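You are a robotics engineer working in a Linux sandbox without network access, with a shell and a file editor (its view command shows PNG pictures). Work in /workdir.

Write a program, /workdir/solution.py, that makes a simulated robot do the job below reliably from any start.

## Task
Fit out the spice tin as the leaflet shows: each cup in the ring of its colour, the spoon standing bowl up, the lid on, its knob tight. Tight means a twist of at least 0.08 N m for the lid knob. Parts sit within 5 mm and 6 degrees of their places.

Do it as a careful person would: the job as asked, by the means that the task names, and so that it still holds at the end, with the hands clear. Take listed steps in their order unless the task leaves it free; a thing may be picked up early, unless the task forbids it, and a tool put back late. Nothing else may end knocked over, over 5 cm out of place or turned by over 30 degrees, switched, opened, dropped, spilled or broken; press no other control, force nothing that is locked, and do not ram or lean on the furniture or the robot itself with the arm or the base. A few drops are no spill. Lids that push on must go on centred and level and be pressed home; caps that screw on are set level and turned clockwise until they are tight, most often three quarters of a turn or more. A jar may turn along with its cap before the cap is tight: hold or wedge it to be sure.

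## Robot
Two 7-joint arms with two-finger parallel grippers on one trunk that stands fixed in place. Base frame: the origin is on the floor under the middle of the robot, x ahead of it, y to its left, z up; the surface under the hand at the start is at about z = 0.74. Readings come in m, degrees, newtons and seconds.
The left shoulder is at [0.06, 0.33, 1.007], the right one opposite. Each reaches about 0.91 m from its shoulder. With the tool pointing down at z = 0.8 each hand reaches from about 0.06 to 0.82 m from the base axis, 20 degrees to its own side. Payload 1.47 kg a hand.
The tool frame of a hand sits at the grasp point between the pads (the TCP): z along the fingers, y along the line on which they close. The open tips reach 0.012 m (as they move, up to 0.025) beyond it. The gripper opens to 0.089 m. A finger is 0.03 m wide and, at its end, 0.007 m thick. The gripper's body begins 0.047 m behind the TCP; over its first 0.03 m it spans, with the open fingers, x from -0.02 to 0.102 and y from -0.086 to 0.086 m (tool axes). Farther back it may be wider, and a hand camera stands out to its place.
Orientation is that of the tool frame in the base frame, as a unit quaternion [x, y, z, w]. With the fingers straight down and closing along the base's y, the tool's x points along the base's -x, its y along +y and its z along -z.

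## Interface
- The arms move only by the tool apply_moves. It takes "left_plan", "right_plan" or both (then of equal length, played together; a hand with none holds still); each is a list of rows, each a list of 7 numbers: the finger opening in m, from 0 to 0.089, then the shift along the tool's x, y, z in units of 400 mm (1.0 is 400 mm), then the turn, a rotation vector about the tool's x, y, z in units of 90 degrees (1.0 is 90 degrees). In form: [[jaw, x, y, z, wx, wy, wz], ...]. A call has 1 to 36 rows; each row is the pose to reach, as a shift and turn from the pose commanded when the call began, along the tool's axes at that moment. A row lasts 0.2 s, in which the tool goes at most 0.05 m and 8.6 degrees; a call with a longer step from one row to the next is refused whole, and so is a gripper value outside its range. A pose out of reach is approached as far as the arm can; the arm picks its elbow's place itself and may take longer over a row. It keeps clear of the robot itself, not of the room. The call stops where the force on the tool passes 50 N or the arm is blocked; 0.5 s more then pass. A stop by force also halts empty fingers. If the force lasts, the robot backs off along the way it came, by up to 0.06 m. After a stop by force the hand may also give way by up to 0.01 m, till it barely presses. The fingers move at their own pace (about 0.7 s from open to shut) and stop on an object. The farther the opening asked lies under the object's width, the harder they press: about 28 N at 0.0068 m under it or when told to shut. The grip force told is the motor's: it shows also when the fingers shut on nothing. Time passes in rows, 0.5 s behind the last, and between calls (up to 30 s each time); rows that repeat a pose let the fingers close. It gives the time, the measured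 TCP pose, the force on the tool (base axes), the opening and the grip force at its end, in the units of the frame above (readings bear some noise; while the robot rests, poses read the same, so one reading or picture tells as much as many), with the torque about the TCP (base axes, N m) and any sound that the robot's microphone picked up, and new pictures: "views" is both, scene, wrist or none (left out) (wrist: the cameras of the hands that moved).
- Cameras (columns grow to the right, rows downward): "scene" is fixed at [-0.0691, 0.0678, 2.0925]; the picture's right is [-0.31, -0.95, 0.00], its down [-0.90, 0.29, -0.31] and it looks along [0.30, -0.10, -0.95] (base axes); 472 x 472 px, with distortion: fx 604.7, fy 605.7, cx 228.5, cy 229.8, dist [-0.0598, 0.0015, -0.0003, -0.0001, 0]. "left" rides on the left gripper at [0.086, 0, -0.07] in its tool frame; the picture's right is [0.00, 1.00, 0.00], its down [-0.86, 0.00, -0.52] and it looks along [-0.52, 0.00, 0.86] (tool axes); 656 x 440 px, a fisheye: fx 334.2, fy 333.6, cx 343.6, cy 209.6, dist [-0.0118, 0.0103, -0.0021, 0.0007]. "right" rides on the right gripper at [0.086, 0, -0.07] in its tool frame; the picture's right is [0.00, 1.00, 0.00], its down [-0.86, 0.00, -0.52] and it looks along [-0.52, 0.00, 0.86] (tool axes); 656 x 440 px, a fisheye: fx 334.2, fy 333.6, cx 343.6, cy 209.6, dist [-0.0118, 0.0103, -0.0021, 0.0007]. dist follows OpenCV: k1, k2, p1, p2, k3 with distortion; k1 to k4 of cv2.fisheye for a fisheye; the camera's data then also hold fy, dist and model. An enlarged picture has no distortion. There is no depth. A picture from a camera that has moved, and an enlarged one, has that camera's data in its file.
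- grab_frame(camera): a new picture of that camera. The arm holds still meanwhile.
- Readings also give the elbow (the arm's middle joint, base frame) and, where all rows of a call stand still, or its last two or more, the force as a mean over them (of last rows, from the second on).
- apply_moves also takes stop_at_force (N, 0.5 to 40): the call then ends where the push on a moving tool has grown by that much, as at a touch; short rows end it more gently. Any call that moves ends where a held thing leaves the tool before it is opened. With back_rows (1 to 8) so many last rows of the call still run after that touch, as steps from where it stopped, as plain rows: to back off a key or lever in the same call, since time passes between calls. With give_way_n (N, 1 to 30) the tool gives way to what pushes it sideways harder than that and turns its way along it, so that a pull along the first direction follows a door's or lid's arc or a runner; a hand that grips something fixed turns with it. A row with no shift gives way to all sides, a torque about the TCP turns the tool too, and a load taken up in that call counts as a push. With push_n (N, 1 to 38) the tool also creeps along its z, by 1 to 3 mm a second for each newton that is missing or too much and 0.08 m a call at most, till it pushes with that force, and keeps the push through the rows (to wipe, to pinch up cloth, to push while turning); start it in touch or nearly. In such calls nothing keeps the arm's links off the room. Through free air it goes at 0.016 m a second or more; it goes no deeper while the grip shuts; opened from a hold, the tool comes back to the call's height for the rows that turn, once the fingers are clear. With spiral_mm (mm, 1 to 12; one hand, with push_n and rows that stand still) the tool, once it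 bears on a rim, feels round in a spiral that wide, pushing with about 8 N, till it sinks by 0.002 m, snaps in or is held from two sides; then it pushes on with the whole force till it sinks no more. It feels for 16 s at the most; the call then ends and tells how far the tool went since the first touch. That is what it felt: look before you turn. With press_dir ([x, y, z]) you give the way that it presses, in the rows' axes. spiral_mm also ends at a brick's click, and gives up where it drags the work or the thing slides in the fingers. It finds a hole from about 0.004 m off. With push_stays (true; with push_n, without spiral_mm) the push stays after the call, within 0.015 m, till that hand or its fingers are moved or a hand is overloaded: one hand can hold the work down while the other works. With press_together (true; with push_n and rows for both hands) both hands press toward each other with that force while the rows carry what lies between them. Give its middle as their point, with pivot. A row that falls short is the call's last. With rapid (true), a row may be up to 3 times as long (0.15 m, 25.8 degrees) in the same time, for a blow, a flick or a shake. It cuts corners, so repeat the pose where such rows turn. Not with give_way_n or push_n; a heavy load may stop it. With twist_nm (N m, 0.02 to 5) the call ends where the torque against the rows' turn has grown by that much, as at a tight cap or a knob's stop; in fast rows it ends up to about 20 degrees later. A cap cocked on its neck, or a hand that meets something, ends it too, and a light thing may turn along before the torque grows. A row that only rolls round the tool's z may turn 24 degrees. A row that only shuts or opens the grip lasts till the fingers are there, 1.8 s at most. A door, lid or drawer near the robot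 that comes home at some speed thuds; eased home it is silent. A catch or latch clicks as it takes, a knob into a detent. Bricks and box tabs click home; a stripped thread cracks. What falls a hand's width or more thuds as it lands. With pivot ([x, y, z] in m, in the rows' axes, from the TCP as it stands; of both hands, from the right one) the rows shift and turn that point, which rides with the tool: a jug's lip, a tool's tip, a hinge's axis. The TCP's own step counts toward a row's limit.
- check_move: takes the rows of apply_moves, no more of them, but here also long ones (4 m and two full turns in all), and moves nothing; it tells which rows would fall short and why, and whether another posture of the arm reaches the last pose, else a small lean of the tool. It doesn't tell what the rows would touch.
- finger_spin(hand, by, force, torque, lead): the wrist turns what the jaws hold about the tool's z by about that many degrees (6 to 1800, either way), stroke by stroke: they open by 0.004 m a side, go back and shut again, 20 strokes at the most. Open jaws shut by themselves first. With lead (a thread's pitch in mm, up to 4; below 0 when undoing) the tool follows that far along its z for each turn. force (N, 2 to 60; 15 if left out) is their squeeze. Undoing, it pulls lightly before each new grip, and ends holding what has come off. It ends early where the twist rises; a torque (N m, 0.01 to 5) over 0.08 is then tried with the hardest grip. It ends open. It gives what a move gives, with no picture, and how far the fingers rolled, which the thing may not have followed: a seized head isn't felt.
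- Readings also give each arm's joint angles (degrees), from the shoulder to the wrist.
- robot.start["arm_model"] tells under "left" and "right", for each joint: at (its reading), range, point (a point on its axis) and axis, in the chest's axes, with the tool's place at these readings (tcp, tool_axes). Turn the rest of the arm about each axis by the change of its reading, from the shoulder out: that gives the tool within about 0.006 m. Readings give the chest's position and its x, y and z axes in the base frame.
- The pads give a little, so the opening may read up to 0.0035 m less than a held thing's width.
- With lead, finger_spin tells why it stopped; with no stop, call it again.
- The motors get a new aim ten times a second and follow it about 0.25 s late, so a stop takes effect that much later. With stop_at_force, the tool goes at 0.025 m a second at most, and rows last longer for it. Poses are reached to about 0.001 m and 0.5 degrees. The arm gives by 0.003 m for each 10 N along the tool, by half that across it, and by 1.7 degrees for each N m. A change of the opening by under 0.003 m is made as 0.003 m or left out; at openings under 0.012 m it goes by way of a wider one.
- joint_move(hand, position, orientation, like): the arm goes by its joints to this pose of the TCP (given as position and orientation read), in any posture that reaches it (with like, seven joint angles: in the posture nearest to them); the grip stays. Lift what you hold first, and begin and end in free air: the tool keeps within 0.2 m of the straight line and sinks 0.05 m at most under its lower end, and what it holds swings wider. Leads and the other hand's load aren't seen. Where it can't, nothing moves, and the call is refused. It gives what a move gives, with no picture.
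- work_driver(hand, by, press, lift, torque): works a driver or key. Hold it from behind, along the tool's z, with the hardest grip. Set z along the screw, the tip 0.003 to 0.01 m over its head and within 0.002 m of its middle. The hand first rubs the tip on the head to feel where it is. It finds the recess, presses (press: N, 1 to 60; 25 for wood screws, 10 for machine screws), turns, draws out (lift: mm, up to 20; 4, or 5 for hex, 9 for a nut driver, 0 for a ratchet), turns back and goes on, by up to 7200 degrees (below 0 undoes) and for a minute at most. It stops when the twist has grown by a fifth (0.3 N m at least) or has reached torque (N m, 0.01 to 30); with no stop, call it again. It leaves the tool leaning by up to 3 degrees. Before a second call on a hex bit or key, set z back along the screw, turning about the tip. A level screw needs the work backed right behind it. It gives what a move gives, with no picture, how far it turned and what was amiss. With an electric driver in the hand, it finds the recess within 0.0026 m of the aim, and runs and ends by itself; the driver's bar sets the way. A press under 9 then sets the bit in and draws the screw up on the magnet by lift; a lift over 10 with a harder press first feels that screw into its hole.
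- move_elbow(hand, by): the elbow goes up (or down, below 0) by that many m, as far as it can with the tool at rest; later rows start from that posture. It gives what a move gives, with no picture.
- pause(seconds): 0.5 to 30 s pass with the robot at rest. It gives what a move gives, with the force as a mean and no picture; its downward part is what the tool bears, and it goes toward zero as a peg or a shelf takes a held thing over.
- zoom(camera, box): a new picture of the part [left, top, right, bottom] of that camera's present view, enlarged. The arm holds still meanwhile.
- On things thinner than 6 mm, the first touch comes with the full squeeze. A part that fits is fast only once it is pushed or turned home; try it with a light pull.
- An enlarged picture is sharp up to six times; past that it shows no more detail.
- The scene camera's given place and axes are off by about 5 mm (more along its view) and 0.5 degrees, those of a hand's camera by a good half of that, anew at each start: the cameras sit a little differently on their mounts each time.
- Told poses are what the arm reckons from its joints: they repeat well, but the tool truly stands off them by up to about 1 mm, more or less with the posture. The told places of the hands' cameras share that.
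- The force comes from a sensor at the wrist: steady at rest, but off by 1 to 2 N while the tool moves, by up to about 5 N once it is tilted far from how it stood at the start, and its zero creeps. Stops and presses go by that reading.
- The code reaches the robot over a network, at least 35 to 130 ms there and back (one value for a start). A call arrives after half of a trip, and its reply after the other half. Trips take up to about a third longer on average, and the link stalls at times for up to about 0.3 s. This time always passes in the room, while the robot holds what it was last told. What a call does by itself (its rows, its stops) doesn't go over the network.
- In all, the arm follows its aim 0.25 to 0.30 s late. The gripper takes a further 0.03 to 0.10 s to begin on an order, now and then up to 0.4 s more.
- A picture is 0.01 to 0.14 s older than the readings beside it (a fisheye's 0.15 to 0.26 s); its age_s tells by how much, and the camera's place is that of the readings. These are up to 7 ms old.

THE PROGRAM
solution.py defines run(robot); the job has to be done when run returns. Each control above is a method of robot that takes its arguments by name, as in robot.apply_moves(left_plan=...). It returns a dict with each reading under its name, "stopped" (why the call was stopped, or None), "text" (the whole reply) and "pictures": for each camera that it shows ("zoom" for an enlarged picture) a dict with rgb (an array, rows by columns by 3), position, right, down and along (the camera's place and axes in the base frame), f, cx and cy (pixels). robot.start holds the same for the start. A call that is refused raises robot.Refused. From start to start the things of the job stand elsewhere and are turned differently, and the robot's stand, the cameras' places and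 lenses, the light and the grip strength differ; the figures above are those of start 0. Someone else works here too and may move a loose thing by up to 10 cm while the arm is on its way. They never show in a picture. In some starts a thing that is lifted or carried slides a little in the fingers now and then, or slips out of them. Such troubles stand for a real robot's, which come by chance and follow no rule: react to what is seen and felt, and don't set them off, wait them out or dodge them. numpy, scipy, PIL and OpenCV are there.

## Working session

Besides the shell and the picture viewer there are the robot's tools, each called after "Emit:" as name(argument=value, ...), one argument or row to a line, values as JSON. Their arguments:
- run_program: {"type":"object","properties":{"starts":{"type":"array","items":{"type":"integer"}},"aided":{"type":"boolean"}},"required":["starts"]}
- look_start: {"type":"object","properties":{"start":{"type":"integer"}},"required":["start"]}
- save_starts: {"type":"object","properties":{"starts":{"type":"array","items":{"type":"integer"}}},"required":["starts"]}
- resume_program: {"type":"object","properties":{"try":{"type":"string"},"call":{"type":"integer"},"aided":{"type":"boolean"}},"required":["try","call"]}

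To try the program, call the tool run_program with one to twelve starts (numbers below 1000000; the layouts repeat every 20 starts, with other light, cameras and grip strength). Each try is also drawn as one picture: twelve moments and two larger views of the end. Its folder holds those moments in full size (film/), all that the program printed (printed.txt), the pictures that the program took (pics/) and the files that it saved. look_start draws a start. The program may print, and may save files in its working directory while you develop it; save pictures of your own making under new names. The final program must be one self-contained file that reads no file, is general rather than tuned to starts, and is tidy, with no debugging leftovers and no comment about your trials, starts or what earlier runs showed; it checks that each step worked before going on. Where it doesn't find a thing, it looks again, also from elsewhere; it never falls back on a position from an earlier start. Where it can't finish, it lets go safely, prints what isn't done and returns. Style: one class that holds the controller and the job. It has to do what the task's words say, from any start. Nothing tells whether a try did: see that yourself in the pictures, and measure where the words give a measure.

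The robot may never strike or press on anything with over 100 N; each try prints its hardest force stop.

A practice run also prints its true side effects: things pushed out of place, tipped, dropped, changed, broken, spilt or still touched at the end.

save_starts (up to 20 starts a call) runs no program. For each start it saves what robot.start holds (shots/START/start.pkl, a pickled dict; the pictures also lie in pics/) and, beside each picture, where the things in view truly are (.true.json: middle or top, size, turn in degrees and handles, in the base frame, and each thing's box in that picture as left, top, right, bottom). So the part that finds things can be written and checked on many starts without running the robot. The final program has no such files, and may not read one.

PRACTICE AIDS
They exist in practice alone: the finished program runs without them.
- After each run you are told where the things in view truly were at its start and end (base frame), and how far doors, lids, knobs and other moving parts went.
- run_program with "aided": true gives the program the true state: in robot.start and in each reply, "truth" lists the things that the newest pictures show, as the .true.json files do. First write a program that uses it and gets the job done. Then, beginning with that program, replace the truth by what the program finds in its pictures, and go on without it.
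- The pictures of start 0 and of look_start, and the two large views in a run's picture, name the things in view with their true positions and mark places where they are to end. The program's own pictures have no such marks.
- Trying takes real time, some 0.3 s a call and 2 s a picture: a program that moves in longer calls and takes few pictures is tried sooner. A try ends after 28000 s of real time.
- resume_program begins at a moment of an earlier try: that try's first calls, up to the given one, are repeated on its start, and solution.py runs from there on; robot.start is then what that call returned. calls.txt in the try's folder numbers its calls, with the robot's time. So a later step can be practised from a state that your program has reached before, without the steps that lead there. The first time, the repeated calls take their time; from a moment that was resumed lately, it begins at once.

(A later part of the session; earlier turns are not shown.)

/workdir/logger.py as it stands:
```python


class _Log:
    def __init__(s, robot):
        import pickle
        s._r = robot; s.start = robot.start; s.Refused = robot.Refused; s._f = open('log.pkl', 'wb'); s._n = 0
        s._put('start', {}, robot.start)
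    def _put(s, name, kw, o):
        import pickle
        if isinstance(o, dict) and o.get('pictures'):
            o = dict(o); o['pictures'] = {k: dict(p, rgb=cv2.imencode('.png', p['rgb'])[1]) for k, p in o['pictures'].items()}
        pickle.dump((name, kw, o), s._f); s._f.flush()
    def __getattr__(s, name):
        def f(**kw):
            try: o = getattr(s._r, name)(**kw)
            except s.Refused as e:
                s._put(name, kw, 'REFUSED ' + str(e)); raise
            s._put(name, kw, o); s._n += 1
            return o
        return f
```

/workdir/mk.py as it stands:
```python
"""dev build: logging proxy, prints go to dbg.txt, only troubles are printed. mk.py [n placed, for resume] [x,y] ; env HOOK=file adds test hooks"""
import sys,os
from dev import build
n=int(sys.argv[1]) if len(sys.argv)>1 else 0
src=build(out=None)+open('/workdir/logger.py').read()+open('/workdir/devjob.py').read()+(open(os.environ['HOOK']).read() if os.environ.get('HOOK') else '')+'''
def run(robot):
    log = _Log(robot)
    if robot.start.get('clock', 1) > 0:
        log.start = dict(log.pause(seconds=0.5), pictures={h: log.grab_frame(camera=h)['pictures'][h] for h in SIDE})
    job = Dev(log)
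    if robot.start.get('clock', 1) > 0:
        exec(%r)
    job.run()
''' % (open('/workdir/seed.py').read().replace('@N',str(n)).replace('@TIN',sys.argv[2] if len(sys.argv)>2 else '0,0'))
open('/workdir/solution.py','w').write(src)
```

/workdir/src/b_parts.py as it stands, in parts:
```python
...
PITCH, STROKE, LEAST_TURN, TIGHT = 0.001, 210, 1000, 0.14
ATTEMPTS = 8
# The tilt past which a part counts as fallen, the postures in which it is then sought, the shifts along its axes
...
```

Emit:
run_program(
  starts=[310,311,312,313,314,315],
  aided=true,
)

```text
start 310: the program ran to its end; ended at 170 s after 84 calls; force stops 0; side effects: none; picture: runs/045_start310/film.png
truly, at the start (base frame, m): cup frame middle [0.555, 0.154, 0.757], turned 92.0 degrees; turmeric cup middle [0.37, -0.297, 0.771], turned -91.0 degrees; chilli cup middle [0.365, -0.026, 0.771], turned -92.0 degrees; cardamom cup middle [0.385, -0.394, 0.771], turned 31.0 degrees; salt cup middle [0.393, 0.168, 0.771], turned 31.0 degrees; peppercorn cup middle [0.394, -0.11, 0.771], turned -90.0 degrees; masala cup middle [0.357, 0.059, 0.771], turned -15.0 degrees; clove cup middle [0.394, -0.198, 0.771], turned -90.0 degrees; spice spoon middle [0.461, -0.235, 0.777], turned -90.0 degrees; spice tin lid middle [0.556, -0.355, 0.763], turned -90.0 degrees; lid knob middle [0.461, 0.018, 0.763], turned -90.0 degrees; spice tin middle [0.556, -0.11, 0.78], turned -90.0 degrees; spice board middle [0.506, -0.11, 0.751], turned -90.0 degrees
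truly, at the end (base frame, m): cup frame middle [0.526, 0.012, 0.802], turned 15.0 degrees; turmeric cup middle [0.37, -0.297, 0.771], turned -91.0 degrees; chilli cup middle [0.365, -0.026, 0.771], turned -92.0 degrees; cardamom cup middle [0.385, -0.394, 0.771], turned 31.0 degrees; salt cup middle [0.393, 0.168, 0.771], turned 31.0 degrees; peppercorn cup middle [0.394, -0.11, 0.771], turned -90.0 degrees; masala cup middle [0.357, 0.059, 0.771], turned -15.0 degrees; clove cup middle [0.394, -0.198, 0.771], turned -90.0 degrees; spice spoon middle [0.461, -0.235, 0.777], turned -90.0 degrees; spice tin lid middle [0.556, -0.355, 0.763], turned -90.0 degrees; lid knob middle [0.46, 0.018, 0.763], turned -89.0 degrees
79 DROP frame 15 20 ([0.526, 0.012, 0.802], 32, 0.125)
79 Step 'frame': test drop.
108 Step 'frame': frame is not found.
155 Step 'frame': frame is not found.
170 Not done: frame, yellow, orange, white, red, brown, black, green, spoon, lid, knob

start 311: the program ran to its end; ended at 165 s after 82 calls; force stops 0; side effects: none; picture: runs/045_start311/film.png
truly, at the start (base frame, m): cup frame middle [0.556, 0.18, 0.757], turned -90.0 degrees; turmeric cup middle [0.394, -0.236, 0.771], turned -90.0 degrees; chilli cup middle [0.352, 0.074, 0.771], turned -104.0 degrees; cardamom cup middle [0.411, -0.338, 0.771], turned 116.0 degrees; salt cup middle [0.393, 0.275, 0.771], turned -15.0 degrees; peppercorn cup middle [0.364, -0.048, 0.771], turned -60.0 degrees; masala cup middle [0.432, 0.183, 0.771], turned 96.0 degrees; clove cup middle [0.362, -0.155, 0.771], turned 46.0 degrees; spice spoon middle [0.461, -0.185, 0.777], turned -90.0 degrees; spice tin lid middle [0.556, -0.305, 0.763], turned -90.0 degrees;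 lid knob middle [0.461, 0.068, 0.763], turned -90.0 degrees; spice board middle [0.506, -0.06, 0.751], turned -90.0 degrees; spice tin middle [0.556, -0.06, 0.78], turned -90.0 degrees
truly, at the end (base frame, m): cup frame middle [0.556, 0.024, 0.819], turned -90.0 degrees; turmeric cup middle [0.394, -0.236, 0.771], turned -90.0 degrees; chilli cup middle [0.352, 0.074, 0.771], turned -104.0 degrees; cardamom cup middle [0.411, -0.338, 0.771], turned 115.0 degrees; salt cup middle [0.393, 0.275, 0.771], turned -15.0 degrees; peppercorn cup middle [0.364, -0.048, 0.771], turned -60.0 degrees; masala cup middle [0.432, 0.183, 0.771], turned 96.0 degrees; clove cup middle [0.362, -0.155, 0.771], turned 46.0 degrees; spice tin lid middle [0.556, -0.305, 0.763], turned -90.0 degrees; lid knob middle [0.461, 0.068, 0.763], turned -90.0 degrees
76 DROP frame 6 10 ([0.556, 0.024, 0.819], 0, 0.085)
76 Step 'frame': test drop.
105 Step 'frame': frame is not found.
149 Step 'frame': frame is not found.
165 Not done: frame, yellow, orange, white, red, brown, black, green, spoon, lid, knob

start 312: the program ran to its end; ended at 170 s after 86 calls; force stops 0; side effects: none; picture: runs/045_start312/film.png
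truly, at the start (base frame, m): cup frame middle [0.606, 0.23, 0.757], turned -90.0 degrees; turmeric cup middle [0.391, -0.213, 0.769], turned -68.0 degrees; chilli cup middle [0.428, 0.101, 0.771], turned -6.0 degrees; cardamom cup middle [0.42, -0.322, 0.771], turned -38.0 degrees; salt cup middle [0.43, 0.331, 0.771], turned 162.0 degrees; peppercorn cup middle [0.452, 0.018, 0.771], turned 27.0 degrees; masala cup middle [0.444, 0.166, 0.771], turned -90.0 degrees; clove cup middle [0.444, -0.098, 0.771], turned -90.0 degrees; spice spoon middle [0.511, -0.135, 0.777], turned -90.0 degrees; spice tin lid middle [0.606, -0.255, 0.763], turned -90.0 degrees; lid knob middle [0.511, 0.118, 0.763], turned -90.0 degrees; spice board middle [0.556, -0.01, 0.751], turned -90.0 degrees; spice tin middle [0.606, -0.01, 0.78], turned -90.0 degrees; yellow napkin middle [0.726, 0.515, 0.756], its own corners [[0.766, 0.55, 0.741], [0.81, 0.447, 0.75], [0.732, 0.386, 0.741], [0.593, 0.623, 0.741]], 34% lying open
truly, at the end (base frame, m): cup frame middle [0.607, 0.027, 0.81], turned -91.0 degrees; turmeric cup middle [0.391, -0.213, 0.769], turned -68.0 degrees; chilli cup middle [0.428, 0.101, 0.771], turned -6.0 degrees; cardamom cup middle [0.42, -0.322, 0.771], turned -38.0 degrees; salt cup middle [0.43, 0.331, 0.771], turned 162.0 degrees; peppercorn cup middle [0.452, 0.018, 0.771], turned 27.0 degrees; masala cup middle [0.444, 0.166, 0.771], turned -90.0 degrees; clove cup middle [0.444, -0.098, 0.771], turned -90.0 degrees; spice spoon middle [0.511, -0.135, 0.777], turned -90.0 degrees; spice tin lid middle [0.606, -0.255, 0.763], turned -90.0 degrees; lid knob middle [0.511, 0.118, 0.763], turned -90.0 degrees
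79 DROP frame 7 10 ([0.607, 0.027, 0.81], 35, 0.037)
79 Step 'frame': test drop.
109 Step 'frame': frame is not found.
154 Step 'frame': frame is not found.
170 Not done: frame, yellow, orange, white, red, brown, black, green, spoon, lid, knob

start 313: the program ran to its end; ended at 178 s after 88 calls; force stops 0; side effects: none; picture: runs/045_start313/film.png
truly, at the start (base frame, m): cup frame middle [0.556, 0.28, 0.757], turned -90.0 degrees; turmeric cup middle [0.394, -0.136, 0.771], turned -90.0 degrees; chilli cup middle [0.394, 0.128, 0.771], turned -90.0 degrees; cardamom cup middle [0.373, -0.219, 0.771], turned 147.0 degrees; salt cup middle [0.373, 0.33, 0.771], turned -18.0 degrees; peppercorn cup middle [0.394, 0.04, 0.771], turned -90.0 degrees; masala cup middle [0.382, 0.242, 0.771], turned -156.0 degrees; clove cup middle [0.394, -0.048, 0.771], turned -90.0 degrees; spice spoon middle [0.461, -0.085, 0.777], turned -90.0 degrees; spice tin lid middle [0.552, -0.234, 0.763], turned -94.0 degrees; lid knob middle [0.461, 0.168, 0.763], turned -90.0 degrees; spice tin middle [0.556, 0.04, 0.78], turned -90.0 degrees; spice board middle [0.506, 0.04, 0.751], turned -90.0 degrees; yellow napkin middle [0.676, 0.565, 0.756], its own corners [[0.717, 0.6, 0.741], [0.76, 0.497, 0.75], [0.683, 0.436, 0.741], [0.544, 0.672, 0.741]], 34% lying open; spice tin leaflet middle [0.827, 0.02, 0.873], turned -76.0 degrees
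truly, at the end (base frame, m): cup frame middle [0.555, 0.089, 0.813], turned -89.0 degrees; turmeric cup middle [0.394, -0.136, 0.771], turned -90.0 degrees; chilli cup middle [0.394, 0.128, 0.771], turned -90.0 degrees; cardamom cup middle [0.373, -0.219, 0.771], turned 147.0 degrees; salt cup middle [0.373, 0.33, 0.771], turned -18.0 degrees; peppercorn cup middle [0.394, 0.04, 0.771], turned -90.0 degrees; masala cup middle [0.382, 0.242, 0.771], turned -156.0 degrees; clove cup middle [0.394, -0.048, 0.771], turned -90.0 degrees; spice spoon middle [0.461, -0.085, 0.777], turned -90.0 degrees; spice tin lid middle [0.552, -0.234, 0.763], turned -94.0 degrees; lid knob middle [0.461, 0.168, 0.763], turned -90.0 degrees
84 DROP frame 7 10 ([0.555, 0.089, 0.813], 37, 0.049)
84 Step 'frame': test drop.
115 Step 'frame': frame is not found.
162 Step 'frame': frame is not found.
178 Not done: frame, yellow, orange, white, red, brown, black, green, spoon, lid, knob

start 314: the program ran to its end; ended at 314 s after 164 calls; force stops 0; side effects: none; picture: runs/045_start314/film.png
truly, at the start (base frame, m): cup frame middle [0.556, 0.18, 0.757], turned -90.0 degrees; turmeric cup middle [0.383, -0.402, 0.771], turned -102.0 degrees; chilli cup middle [0.361, 0.198, 0.771], turned -83.0 degrees; cardamom cup middle [0.394, -0.324, 0.771], turned -90.0 degrees; salt cup middle [0.39, 0.281, 0.771], turned -149.0 degrees; peppercorn cup middle [0.394, -0.06, 0.771], turned -90.0 degrees; masala cup middle [0.363, 0.125, 0.771], turned 24.0 degrees; clove cup middle [0.379, -0.221, 0.771], turned 86.0 degrees; spice spoon middle [0.461, -0.185, 0.777], turned -90.0 degrees; spice tin lid middle [0.556, -0.305, 0.763], turned -90.0 degrees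; lid knob middle [0.461, 0.068, 0.763], turned -90.0 degrees; spice tin middle [0.556, -0.06, 0.78], turned -90.0 degrees; spice board middle [0.506, -0.06, 0.751], turned -90.0 degrees; spice tin leaflet middle [0.871, -0.133, 0.873], turned -101.0 degrees
truly, at the end (base frame, m): cup frame middle [0.556, -0.06, 0.76], turned -90.0 degrees; turmeric cup middle [0.383, -0.402, 0.771], turned -102.0 degrees; chilli cup middle [0.361, 0.198, 0.771], turned -83.0 degrees; cardamom cup middle [0.394, -0.324, 0.771], turned -90.0 degrees; salt cup middle [0.39, 0.281, 0.771], turned -149.0 degrees; peppercorn cup middle [0.394, -0.06, 0.771], turned -90.0 degrees; masala cup middle [0.363, 0.125, 0.771], turned 24.0 degrees; clove cup middle [0.379, -0.221, 0.771], turned 86.0 degrees; spice tin lid middle [0.557, -0.06, 0.813], turned -91.0 degrees; lid knob middle [0.461, 0.068, 0.763], turned -90.0 degrees
82 DROP frame 2 10 ([0.557, 0.152, 0.757], 0, 0.212)
82 Step 'frame': test drop.
190 DROP lid 7 10 ([0.557, -0.114, 0.819], 9, 0.054)
190 Step 'lid': test drop.
223 Step 'lid': lid is not found.
314 Not done: yellow, orange, white, red, brown, black, green, knob

start 315: the program ran to its end; ended at 176 s after 85 calls; force stops 0; side effects: none; picture: runs/045_start315/film.png
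truly, at the start (base frame, m): cup frame middle [0.506, 0.13, 0.757], turned -90.0 degrees; turmeric cup middle [0.344, -0.286, 0.771], turned -90.0 degrees; chilli cup middle [0.327, -0.033, 0.771], turned 52.0 degrees; cardamom cup middle [0.29, -0.379, 0.768], turned 25.0 degrees; salt cup middle [0.306, 0.208, 0.771], turned 171.0 degrees; peppercorn cup middle [0.344, -0.11, 0.771], turned -90.0 degrees; masala cup middle [0.292, 0.068, 0.769], turned 102.0 degrees; clove cup middle [0.326, -0.192, 0.771], turned 42.0 degrees; spice spoon middle [0.411, -0.235, 0.777], turned -90.0 degrees; spice tin lid middle [0.506, -0.355, 0.763], turned -90.0 degrees; lid knob middle [0.375, 0.08, 0.763], turned 110.0 degrees; spice tin middle [0.506, -0.11, 0.78], turned -90.0 degrees; spice board middle [0.456, -0.11, 0.751], turned -90.0 degrees; yellow napkin middle [0.626, 0.415, 0.756], its own corners [[0.666, 0.45, 0.741], [0.71, 0.347, 0.75], [0.632, 0.286, 0.741], [0.493, 0.523, 0.741]], 34% lying open; spice tin leaflet middle [0.817, -0.191, 0.873], turned -103.0 degrees
truly, at the end (base frame, m): cup frame middle [0.506, 0.037, 0.794], turned -89.0 degrees; turmeric cup middle [0.344, -0.286, 0.771], turned -90.0 degrees; chilli cup middle [0.327, -0.033, 0.771], turned 52.0 degrees; cardamom cup middle [0.29, -0.379, 0.768], turned 25.0 degrees; salt cup middle [0.306, 0.208, 0.771], turned 171.0 degrees; peppercorn cup middle [0.344, -0.11, 0.771], turned -90.0 degrees; masala cup middle [0.292, 0.068, 0.769], turned 102.0 degrees; clove cup middle [0.326, -0.192, 0.771], turned 42.0 degrees; spice spoon middle [0.411, -0.235, 0.777], turned -90.0 degrees; spice tin lid middle [0.506, -0.355, 0.763], turned -90.0 degrees; lid knob middle [0.375, 0.08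, 0.763], turned 110.0 degrees; yellow napkin middle [0.626, 0.415, 0.756], its own corners [[0.666, 0.45, 0.741], [0.71, 0.347, 0.75], [0.632, 0.286, 0.741], [0.493, 0.523, 0.741]], 34% lying open
79 DROP frame 4 10 ([0.506, 0.037, 0.794], 25, 0.148)
79 Step 'frame': test drop.
110 Step 'frame': frame is not found.
158 Step 'frame': frame is not found.
176 Not done: frame, yellow, orange, white, red, brown, black, green, spoon, lid, knob
```

```bash
cd /workdir; sed "s/@WHAT/['lid','knob']/; s/@STOP/''/" hook_drop2.py > h.py; HOOK=h.py python3 mk.py; sed -i "s/^ATTEMPTS = 8/ATTEMPTS = 3/" solution.py
```

```text
(no output)
```

Emit:
run_program(
  starts=[316,317,318,319,320],
  aided=true,
)

```text
start 316: the program ran to its end; ended at 213 s after 107 calls; force stops 0; side effects: none; picture: runs/046_start316/film.png
truly, at the start (base frame, m): cup frame middle [0.444, 0.197, 0.757], turned 6.0 degrees; turmeric cup middle [0.294, -0.338, 0.771], turned -4.0 degrees; chilli cup middle [0.294, 0.078, 0.771], turned -90.0 degrees; cardamom cup middle [0.317, -0.224, 0.771], turned 178.0 degrees; salt cup middle [0.239, 0.241, 0.768], turned -127.0 degrees; peppercorn cup middle [0.261, -0.021, 0.771], turned -123.0 degrees; masala cup middle [0.294, 0.166, 0.771], turned -90.0 degrees; clove cup middle [0.253, -0.115, 0.771], turned 117.0 degrees; spice spoon middle [0.361, -0.135, 0.777], turned -90.0 degrees; spice tin lid middle [0.456, -0.255, 0.763], turned -90.0 degrees; lid knob middle [0.26, 0.339, 0.763], turned 153.0 degrees; spice tin middle [0.456, -0.01, 0.78], turned -90.0 degrees; spice tin leaflet middle [0.714, -0.12, 0.873], turned -99.0 degrees; spice board middle [0.406, -0.01, 0.751], turned -90.0 degrees
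truly, at the end (base frame, m): cup frame middle [0.456, -0.01, 0.76], turned -90.0 degrees; turmeric cup middle [0.294, -0.338, 0.771], turned -4.0 degrees; chilli cup middle [0.294, 0.078, 0.771], turned -90.0 degrees; cardamom cup middle [0.317, -0.224, 0.771], turned 178.0 degrees; salt cup middle [0.239, 0.241, 0.768], turned -127.0 degrees; peppercorn cup middle [0.261, -0.021, 0.771], turned -123.0 degrees; masala cup middle [0.294, 0.166, 0.771], turned -90.0 degrees; clove cup middle [0.253, -0.115, 0.771], turned 117.0 degrees; spice spoon middle [0.359, -0.137, 0.777], turned -99.0 degrees; spice tin lid middle [0.461, -0.137, 0.799], turned -91.0 degrees; lid knob middle [0.26, 0.339, 0.763], turned 153.0 degrees; yellow napkin middle [0.576, 0.515, 0.756], its own corners [[0.617, 0.55, 0.741], [0.66, 0.447, 0.75], [0.583, 0.386, 0.741], [0.444, 0.622, 0.741]], 34% lying open
118 DROP lid 6 10 ([0.461, -0.137, 0.799], 23, 0.127)
118 Step 'lid': test drop.
148 Step 'lid': lid is not found.
197 Step 'lid': lid is not found.
213 Not done: yellow, orange, white, red, brown, black, green, lid, knob

start 317: the program ran to its end; ended at 207 s after 104 calls; force stops 0; side effects: none; picture: runs/046_start317/film.png
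truly, at the start (base frame, m): cup frame middle [0.556, 0.18, 0.757], turned -90.0 degrees; turmeric cup middle [0.394, -0.236, 0.771], turned -90.0 degrees; chilli cup middle [0.394, 0.028, 0.771], turned -90.0 degrees; cardamom cup middle [0.409, -0.358, 0.771], turned 127.0 degrees; salt cup middle [0.423, 0.208, 0.771], turned -5.0 degrees; peppercorn cup middle [0.394, -0.06, 0.771], turned -90.0 degrees; masala cup middle [0.394, 0.116, 0.771], turned -90.0 degrees; clove cup middle [0.353, -0.14, 0.771], turned 180.0 degrees; spice spoon middle [0.461, -0.185, 0.777], turned -90.0 degrees; spice tin lid middle [0.556, -0.305, 0.763], turned -90.0 degrees; lid knob middle [0.461, 0.068, 0.763], turned -90.0 degrees; spice board middle [0.506, -0.06, 0.751], turned -90.0 degrees; spice tin middle [0.556, -0.06, 0.78], turned -90.0 degrees
truly, at the end (base frame, m): cup frame middle [0.556, -0.06, 0.76], turned -90.0 degrees; turmeric cup middle [0.394, -0.236, 0.771], turned -90.0 degrees; chilli cup middle [0.394, 0.028, 0.771], turned -90.0 degrees; cardamom cup middle [0.409, -0.358, 0.771], turned 127.0 degrees; salt cup middle [0.423, 0.208, 0.771], turned -5.0 degrees; peppercorn cup middle [0.394, -0.06, 0.771], turned -90.0 degrees; masala cup middle [0.394, 0.116, 0.771], turned -90.0 degrees; clove cup middle [0.353, -0.14, 0.771], turned 180.0 degrees; spice spoon middle [0.461, -0.182, 0.777], turned -90.0 degrees; spice tin lid middle [0.559, -0.201, 0.801], turned -92.0 degrees; lid knob middle [0.461, 0.068, 0.763], turned -90.0 degrees
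115 DROP lid 5 11 ([0.559, -0.201, 0.801], 23, 0.141)
115 Step 'lid': test drop.
145 Step 'lid': lid is not found.
191 Step 'lid': lid is not found.
207 Not done: yellow, orange, white, red, brown, black, green, lid, knob

start 318: the program ran to its end; ended at 207 s after 105 calls; force stops 0; side effects: none; picture: runs/046_start318/film.png
truly, at the start (base frame, m): cup frame middle [0.506, 0.13, 0.757], turned -90.0 degrees; turmeric cup middle [0.333, -0.245, 0.771], turned -156.0 degrees; chilli cup middle [0.344, -0.022, 0.771], turned -90.0 degrees; cardamom cup middle [0.31, -0.426, 0.771], turned 75.0 degrees; salt cup middle [0.375, 0.189, 0.771], turned 49.0 degrees; peppercorn cup middle [0.344, -0.11, 0.771], turned -90.0 degrees; masala cup middle [0.344, 0.066, 0.771], turned -90.0 degrees; clove cup middle [0.341, -0.354, 0.771], turned -167.0 degrees; spice spoon middle [0.411, -0.235, 0.777], turned -90.0 degrees; spice tin lid middle [0.506, -0.355, 0.763], turned -90.0 degrees; lid knob middle [0.411, 0.018, 0.763], turned -90.0 degrees; spice tin middle [0.506, -0.11, 0.78], turned -90.0 degrees; spice board middle [0.456, -0.11, 0.751], turned -90.0 degrees; yellow napkin middle [0.626, 0.415, 0.756], its own corners [[0.666, 0.45, 0.741], [0.71, 0.347, 0.75], [0.632, 0.286, 0.741], [0.493, 0.523, 0.741]], 34% lying open
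truly, at the end (base frame, m): cup frame middle [0.506, -0.11, 0.76], turned -90.0 degrees; turmeric cup middle [0.333, -0.245, 0.771], turned -156.0 degrees; chilli cup middle [0.344, -0.022, 0.771], turned -90.0 degrees; cardamom cup middle [0.31, -0.426, 0.771], turned 75.0 degrees; salt cup middle [0.375, 0.189, 0.771], turned 49.0 degrees; peppercorn cup middle [0.344, -0.11, 0.771], turned -90.0 degrees; masala cup middle [0.344, 0.066, 0.771], turned -90.0 degrees; clove cup middle [0.341, -0.354, 0.771], turned -167.0 degrees; spice spoon middle [0.409, -0.233, 0.777], turned -87.0 degrees; spice tin lid middle [0.505, -0.271, 0.796], turned -90.0 degrees; lid knob middle [0.411, 0.018, 0.763], turned -90.0 degrees; yellow napkin middle [0.626, 0.415, 0.756], its own corners [[0.666, 0.45, 0.741], [0.71, 0.347, 0.75], [0.632, 0.286, 0.741], [0.493, 0.523, 0.741]], 34% lying open
114 DROP lid 4 10 ([0.505, -0.271, 0.796], 20, 0.161)
114 Step 'lid': test drop.
144 Step 'lid': lid is not found.
192 Step 'lid': lid is not found.
207 Not done: yellow, orange, white, red, brown, black, green, lid, knob

start 319: the program ran to its end; ended at 327 s after 175 calls; force stops 0; side effects: none; picture: runs/046_start319/film.png
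truly, at the start (base frame, m): cup frame middle [0.563, 0.057, 0.757], turned -176.0 degrees; turmeric cup middle [0.398, -0.381, 0.771], turned 140.0 degrees; chilli cup middle [0.394, -0.072, 0.771], turned -90.0 degrees; cardamom cup middle [0.368, -0.508, 0.771], turned 146.0 degrees; salt cup middle [0.394, 0.176, 0.771], turned 165.0 degrees; peppercorn cup middle [0.379, -0.185, 0.771], turned 174.0 degrees; masala cup middle [0.353, 0.095, 0.771], turned 102.0 degrees; clove cup middle [0.398, -0.262, 0.771], turned 29.0 degrees; spice spoon middle [0.461, -0.285, 0.777], turned -90.0 degrees; spice tin lid middle [0.556, -0.405, 0.763], turned -90.0 degrees; lid knob middle [0.43, 0.084, 0.763], turned -106.0 degrees; spice tin middle [0.556, -0.16, 0.78], turned -90.0 degrees; spice board middle [0.506, -0.16, 0.751], turned -90.0 degrees
truly, at the end (base frame, m): cup frame middle [0.557, -0.16, 0.76], turned -90.0 degrees; turmeric cup middle [0.398, -0.381, 0.771], turned 140.0 degrees; cardamom cup middle [0.368, -0.508, 0.771], turned 146.0 degrees; salt cup middle [0.394, 0.176, 0.771], turned 165.0 degrees; peppercorn cup middle [0.379, -0.185, 0.771], turned 174.0 degrees; masala cup middle [0.353, 0.095, 0.771], turned 102.0 degrees; clove cup middle [0.398, -0.262, 0.771], turned 29.0 degrees; spice spoon middle [0.461, -0.285, 0.777], turned -90.0 degrees; spice tin lid middle [0.558, -0.159, 0.813], turned -90.0 degrees; lid knob middle [0.506, -0.059, 0.763], turned -10.0 degrees
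111 DROP lid 3 11 ([0.557, -0.361, 0.763], 0, 0.202)
111 Step 'lid': test drop.
208 DROP knob 14 20 ([0.506, -0.059, 0.763], 0, 0.112)
208 Step 'knob': test drop.
260 Step 'knob': knob is not where it should be.
319 Step 'knob': knob is not where it should be.
327 Not done: yellow, orange, white, red, brown, black, green, knob

start 320: the program ran to its end; ended at 205 s after 104 calls; force stops 0; side effects: none; picture: runs/046_start320/film.png
truly, at the start (base frame, m): cup frame middle [0.456, 0.18, 0.757], turned -90.0 degrees; turmeric cup middle [0.253, -0.25, 0.771], turned 150.0 degrees; chilli cup middle [0.301, 0.078, 0.771], turned -93.0 degrees; cardamom cup middle [0.285, -0.39, 0.771], turned 126.0 degrees; salt cup middle [0.261, 0.246, 0.771], turned 64.0 degrees; peppercorn cup middle [0.277, -0.045, 0.771], turned -178.0 degrees; masala cup middle [0.282, 0.16, 0.771], turned 97.0 degrees; clove cup middle [0.276, -0.154, 0.771], turned 75.0 degrees; spice spoon middle [0.361, -0.185, 0.777], turned -90.0 degrees; spice tin lid middle [0.449, -0.317, 0.763], turned -176.0 degrees; lid knob middle [0.361, 0.068, 0.763], turned -90.0 degrees; spice tin middle [0.456, -0.06, 0.78], turned -90.0 degrees; spice board middle [0.406, -0.06, 0.751], turned -90.0 degrees; yellow napkin middle [0.576, 0.465, 0.756], its own corners [[0.616, 0.5, 0.741], [0.66, 0.397, 0.75], [0.582, 0.336, 0.741], [0.443, 0.573, 0.741]], 34% lying open; spice tin leaflet middle [0.73, -0.104, 0.873], turned -99.0 degrees
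truly, at the end (base frame, m): cup frame middle [0.456, -0.061, 0.76], turned -90.0 degrees; turmeric cup middle [0.253, -0.25, 0.771], turned 150.0 degrees; chilli cup middle [0.301, 0.078, 0.771], turned -93.0 degrees; cardamom cup middle [0.285, -0.39, 0.771], turned 126.0 degrees; salt cup middle [0.261, 0.246, 0.771], turned 64.0 degrees; peppercorn cup middle [0.277, -0.045, 0.771], turned -178.0 degrees; masala cup middle [0.282, 0.16, 0.771], turned 97.0 degrees; clove cup middle [0.276, -0.154, 0.771], turned 75.0 degrees; spice tin lid middle [0.453, -0.207, 0.797], turned -178.0 degrees; lid knob middle [0.361, 0.068, 0.763], turned -90.0 degrees; yellow napkin middle [0.576, 0.465, 0.756], its own corners [[0.616, 0.5, 0.741], [0.66, 0.397, 0.75], [0.582, 0.336, 0.741], [0.443, 0.573, 0.741]], 34% lying open
114 DROP lid 5 11 ([0.453, -0.207, 0.797], 21, 0.147)
114 Step 'lid': test drop.
144 Step 'lid': lid is not found.
190 Step 'lid': lid is not found.
205 Not done: yellow, orange, white, red, brown, black, green, lid, knob
```

```bash
cd /workdir && ls && wc -l src/*.py && diff -r src src_v5 && echo same
```

```text
base.py
cal1.py
cal2.py
close.pkl
colours.pkl
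dev.py
devjob.py
dry.py
e1.py
e2.py
ed.py
exp.py
fal.py
fal2
fallen
final_v5.py
h.py
hook_drop.py
hook_drop2.py
hook_stop.py
lines.npy
logger.py
mk.py
mont.py
mounts.pkl
p1.py
pics
prof.py
rs.sh
runs
seed.py
shots
slips.txt
solution.py
src
src_v2
src_v3
src_v4
src_v5
start0
t1.py
t10.py
t11.py
t12.py
t13.py
t14.py
t15.py
t16.py
t17.py
t18.py
t19.py
t2.py
t20.py
t21.py
t22.py
t23.py
t24.py
t25.py
t26.py
t27.py
t28.py
t29.py
t3.py
t30.py
t31.py
t32.py
t33.py
t34.py
t35.py
t36.py
t37.py
t38.py
t39.py
t4.py
t_cal.py
tab.py
tab2.py
tl.py
v.png
v_knob.png
v_spoon.png
vis.py
   88 src/a_head.py
  126 src/b_parts.py
  145 src/c_vision.py
  246 src/d_fit.py
  132 src/e_motion.py
  259 src/f_hands.py
  373 src/g_job.py
 1369 total
same
```

```bash
cd /workdir && cat src/a_head.py src/b_parts.py
```

```text
"""Fit out the spice tin: frame, seven cups, spoon, lid and knob, in the leaflet's order."""
from functools import partial
from types import SimpleNamespace

import cv2
import numpy as np
from scipy.ndimage import gaussian_filter1d, maximum_filter
from scipy.optimize import least_squares, linear_sum_assignment
from scipy.spatial import Delaunay
from scipy.spatial.transform import Rotation

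UP = np.array([0.0, 0.0, 1.0])
LEVEL = np.eye(3)
TOOL_DOWN = np.diag([-1.0, 1.0, -1.0])

# The robot.
SIDE = {"left": 1, "right": -1}
OTHER = {"left": "right", "right": "left"}
SHOULDER = np.array([0.06, 0.33, 1.007])
PARKING = np.array([0.3, 0.52, 1.04])
EASY_POSTURE = [10.0, -44.0, -35.0, 134.0, -28.0, 87.0, -72.0]
SURVEY = np.array([[0.46, 0.3, 1.04], [0.46, 0.04, 1.04], [0.33, -0.06, 1.04], [0.33, 0.13, 1.04], [0.33, 0.3, 1.04]])
SURVEY_SHIFTS = np.array([[0.0, 0.0, 0.0], [0.04, 0.07, -0.04], [-0.04, -0.04, -0.06], [0.08, 0.03, -0.02]])
CAMERA_PLACE = np.array([0.086, 0.0, -0.0693])
CAMERA_AXES = np.array([[0.0, -0.856, -0.517], [1.0, 0.0, 0.0], [0.0, -0.517, 0.856]])
OPEN = 0.089
# Straight edges of a finger as the hand camera sees them, in mm from the middle of the pad's plane
# at the fingertip: from, to, outward direction, number of points.
FINGER_EDGES = [((-14.5, 0.15, -33.0), (-14.5, 0.15, -5.0), (0, -1, 0), 14),
                ((11.0, 0.0, -1.71), (-11.0, 0.0, -1.78), (0, 0, 1), 12),
                ((15.0, 3.0, -1.53), (15.0, 5.5, -1.48), (0, 0, 1), 5),
                ((16.0, 7.02, -4.0), (16.0, 7.06, -15.0), (0, 1, 0), 7),
                ((8.0, 13.84, -11.0), (8.0, 14.09, -33.0), (0, 1, 0), 12)]


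def turn(axis, degrees):
    return Rotation.from_rotvec(np.radians(degrees) * np.asarray(axis, float)).as_matrix()


def heading(degrees):
    return np.array([np.cos(np.radians(degrees)), np.sin(np.radians(degrees)), 0.0])


def bearing(vector):
    return np.degrees(np.arctan2(vector[1], vector[0]))


def wrap(degrees):
    return (degrees + 180.0) % 360.0 - 180.0


def apart(a, b):
    """Distance seen from above."""
    return np.linalg.norm(np.asarray(a)[..., :2] - np.asarray(b)[..., :2], axis=-1)


def unit(vectors):
    return vectors / (np.linalg.norm(vectors, axis=-1, keepdims=True) + 1e-12)


def lean_of(axis):
    """The shortest turn from upright to an axis, as a rotation vector."""
    return unit(np.cross(UP, axis)) * np.arccos(np.clip(axis[2], -1, 1))


def angle_between(a, b):
    return np.degrees(Rotation.from_matrix(a.T @ b).magnitude())


def tilt_of(rotation):
    return np.degrees(np.arccos(np.clip(rotation[2, 2], -1, 1)))


def tool_pose(yaw, lean=(0.0, 0.0, 0.0)):
    return Rotation.from_rotvec(lean).as_matrix() @ turn(UP, yaw) @ TOOL_DOWN


def yaw_and_lean(rotation):
    lean = lean_of(-rotation[:, 2])
    return bearing(Rotation.from_rotvec(-lean).apply(rotation[:, 1])) - 90.0, lean


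def tip_reach(gap):
    """How far the fingertips stand beyond the TCP at an opening."""
    return np.interp(gap, [0.0, 0.015, 0.03, 0.05, 0.065, 0.078, 0.089],
                     [0.0243, 0.025, 0.025, 0.0228, 0.020, 0.0163, 0.0123])


EDGE, BRIGHT_LINE, BRIGHTENING = range(3)
# Which way a circle of a part's outline faces: outward and upward.
TOP, WALL, BOTTOM = (0, 1), (1, 0), (0, -1)
# What a fit may change, of the shifts along x, y, z and the turns about them.
SLIDES, RISES, TIPS, LEANS, SPINS = [0, 1], [0, 1, 2], [0, 1, 2, 3, 4], [3, 4], [5]
# How many pixels from the outline a fit looks for edges, round by round.
NEAR, WIDE, ENLARGED = (4, 2.5, 1.5, 1.5), (6, 4, 2.5, 1.5, 1.5), (12, 8, 4, 2, 2)


def circle(radius, height, count, facing=TOP, centre=(0.0, 0.0), kind=EDGE):
    """Outline rows [point, tangent, facing, kind] of a circle round a part's axis."""
    angle = np.arange(count) * 2 * np.pi / count
    out = np.c_[np.cos(angle), np.sin(angle), np.zeros(count)]
    return np.c_[radius * out + [*centre, height], np.cross(UP, out), facing[0] * out + facing[1] * UP,
                 np.full(count, kind)]


def part(radius, height, sure, circles, mark=None, walls=(), shell=None, pivot=None):
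    """A part's bulk, the match that proves it seen, its circles, those by which it is sought (radii, height),
    its round walls (radius, bottom, top), a convex shell and the height about which a fit leans it."""
    return SimpleNamespace(radius=radius, height=height, sure=sure, rows=np.vstack(circles), mark=mark, walls=walls,
                           shell=shell, pivot=pivot or 0.8 * height)


def grip(tips, opening, width, squeeze, release, play):
    """How high over its foot a part is pinched; the finger openings to come, as read, as asked and to leave;
    and how early it may touch down in its place without standing on an edge."""
    return SimpleNamespace(tips=tips, opening=opening, width=width, squeeze=squeeze, release=release, play=play)


def thing_at(name, shape, position, rotation=LEVEL):
    return SimpleNamespace(name=name, part=shape, position=np.array(position, float), rotation=rotation)


def middle_of(thing):
    return thing.position + thing.part.height / 2 * thing.rotation[:, 2]


def lowest(thing):
    """The height of the lowest point of a thing's outline."""
    return thing.position[2] + (thing.part.rows[:, :3] @ thing.rotation[2]).min()


def ranked(things):
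    return sorted(things, key=lambda thing: -thing.score)


def best_of(things):
    return max(things, key=lambda thing: thing.score, default=None)


# The parts. The frame's own axes are those of the base when it lies as the leaflet draws it.
TABLE, BOARD = 0.74, 0.749
RINGS = {"yellow": np.zeros(3), "orange": 0.06 * heading(210), "white": 0.06 * heading(90),
         "red": 0.06 * heading(330), "brown": 0.06 * heading(270), "black": 0.06 * heading(150),
         "green": 0.06 * heading(30)}
SOCKET = 0.076 * heading(240)
TIN = part(0.0957, 0.062, 0.15, [circle(0.0951, 0.0615, 90, kind=BRIGHT_LINE), circle(0.0953, 0.061, 90)],
           ([0.0953], 0.061))
LID = part(0.099, 0.016, 0.4, [circle(0.079, 0.014, 72), circle(0.0975, 0.013, 72)], ([0.079, 0.0975], 0.0135))
FRAME = part(0.09, 0.016, 0.25, [circle(0.0086, 0.016, 16, centre=SOCKET[:2])]
             + [circle(radius, 0.016, 24, centre=ring[:2]) for ring in RINGS.values() for radius in (0.0268, 0.0304)],
             ([0.0268, 0.0304], 0.016))
CUP = part(0.025, 0.044, 0.35, [circle(0.0242, 0.044, 48, kind=BRIGHT_LINE), circle(0.0248, 0.039, 24, WALL),
                                circle(0.0248, 0.018, 48, WALL), circle(0.0245, 0.001, 24, WALL),
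                                circle(0.0242, 0.0, 36, BOTTOM)],
           ([0.0242], 0.043), [(0.0248, 0.019, 0.038)])
KNOB = part(0.016, 0.028, 0.25, [circle(0.0156, 0.026, 40), circle(0.0156, 0.016, 32, WALL),
                                 circle(0.01, 0.0, 24, WALL), circle(0.01, 0.0, 24, BOTTOM),
                                 circle(0.0156, 0.016, 32, BOTTOM)],
            ([0.0157], 0.025), [(0.0158, 0.016, 0.026)])
BOWL = np.array([[x, radius * c, 0.047 + radius * s] for c, s, _ in map(heading, range(0, 360, 15))
                 for x, radius in ((-0.002, 0.009), (0.001, 0.0063), (0.0022, 0.0034))])
SPOON = part(0.012, 0.056, 0.25, [circle(0.003, 0.038, 8)], walls=[(0.003, 0.017, 0.038)], shell=BOWL, pivot=0.007)
HOLDER = part(0.012, 0.014, 0.25, [circle(0.012, 0.014, 36), circle(0.0038, 0.014, 16),
                                   circle(0.012, 0.0, 24, WALL)],
              ([0.012, 0.004], 0.014), [(0.012, 0.001, 0.014)])
SOCKET_TOP = part(0.0086, 0.016, 0.3, [circle(0.0086, 0.016, 32), circle(0.005, 0.016, 24)])
GRIPS = {"frame": grip(0.0035, 0.088, 0.076, 0.066, 0.085, 0.012),
         "spoon": grip(0.041, 0.025, 0.004, 0.0, 0.012, 0.003),
         "lid": grip(0.017, 0.025, 0.0056, 0.0, 0.025, 0.003),
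         "knob": grip(0.01, 0.05, 0.032, 0.02, 0.05, 0.0025),
         **{colour: grip(0.03, 0.07, 0.0495, 0.04, 0.055, 0.01) for colour in RINGS}}
# The grips on a fallen cup: across it, and by its mouth and bottom.
ACROSS, BY_ENDS = grip(0.03, 0.056, 0.0495, 0.04, 0.06, 0.03), grip(0.022, 0.055, 0.044, 0.035, 0.055, 0.03)
# Where a part is tried beside the aim, along the tool's axes, when it doesn't go in.
NUDGES = 0.0025 * np.array([[0, 0, 0], [0, 0, 0], [1, 0, 0], [-1, 0, 0], [0, 1, 0], [0, -1, 0]])
# Heights over the board at which the parts' feet end.
IN_TIN, LID_SEAT, KNOB_START, KNOB_SEAT = 0.003, 0.05, 0.07, 0.066
# How far over the floor of its hole the spoon is held at the end of the way down.
SPOON_DROP = 0.0085
# The knob's thread in m a turn, a stroke of the wrist and the least turn to tightness in degrees, tight in N m.
PITCH, STROKE, LEAST_TURN, TIGHT = 0.001, 210, 1000, 0.14
ATTEMPTS = 8
# The tilt past which a part counts as fallen, the postures in which it is then sought, the shifts along its axes
# by which a rough find is varied, and the most that the tool leans to stand it up.
FALLEN = 28
UPSIDE_DOWN = turn([1, 0, 0], 180)
POSTURES = [LEVEL, UPSIDE_DOWN] + [turn(heading(direction), tilt) for tilt in (35, 65, 95, 130)
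                                   for direction in range(0, 360, 30)]
AROUND = np.mgrid[-1:2, -1:2, -1:2].reshape(3, -1).T * [0.006, 0.006, 0.012]
MOST_LEAN = np.radians(65)
# Hues as log(red / green), log(green / blue) and log(brightest), in the order of RINGS.
RING_HUES = np.array([[0.27, 0.87, 5.2], [0.58, 0.49, 5.15], [0.04, 0.06, 5.3], [0.84, 0.25, 5.0],
                      [0.37, 0.27, 4.6], [0.15, 0.12, 4.2], [-0.08, 0.56, 4.8]])
BAND_HUES = np.array([[0.35, 1.75, 4.8], [0.77, 0.96, 4.65], [0.15, 0.13, 4.75], [1.06, 0.49, 4.5],
                      [0.47, 0.47, 4.15], [0.25, 0.27, 3.65], [-0.15, 0.78, 4.35]])
HUE_SPREAD = np.array([0.1, 0.15, 0.3])
TABLE_GRID = np.stack(np.meshgrid(np.arange(0.15, 0.8, 0.001), np.arange(-0.65, 0.6, 0.001), indexing="ij"), -1)


def grip_on(thing, rotation):
    """How the fingers take a thing with the tool at this rotation."""
    if thing.part is CUP and tilt_of(thing.rotation) > FALLEN:
        return BY_ENDS if abs(thing.rotation[:, 2] @ rotation[:, 1]) > 0.7 else ACROSS
    return GRIPS[thing.name]


def spoon_at(hole, lean):
    return thing_at("spoon", SPOON, hole + SPOON.pivot * (UP - lean[:, 2]), lean)


class Trouble(Exception):
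    """A step has gone wrong and has to be begun anew."""
```

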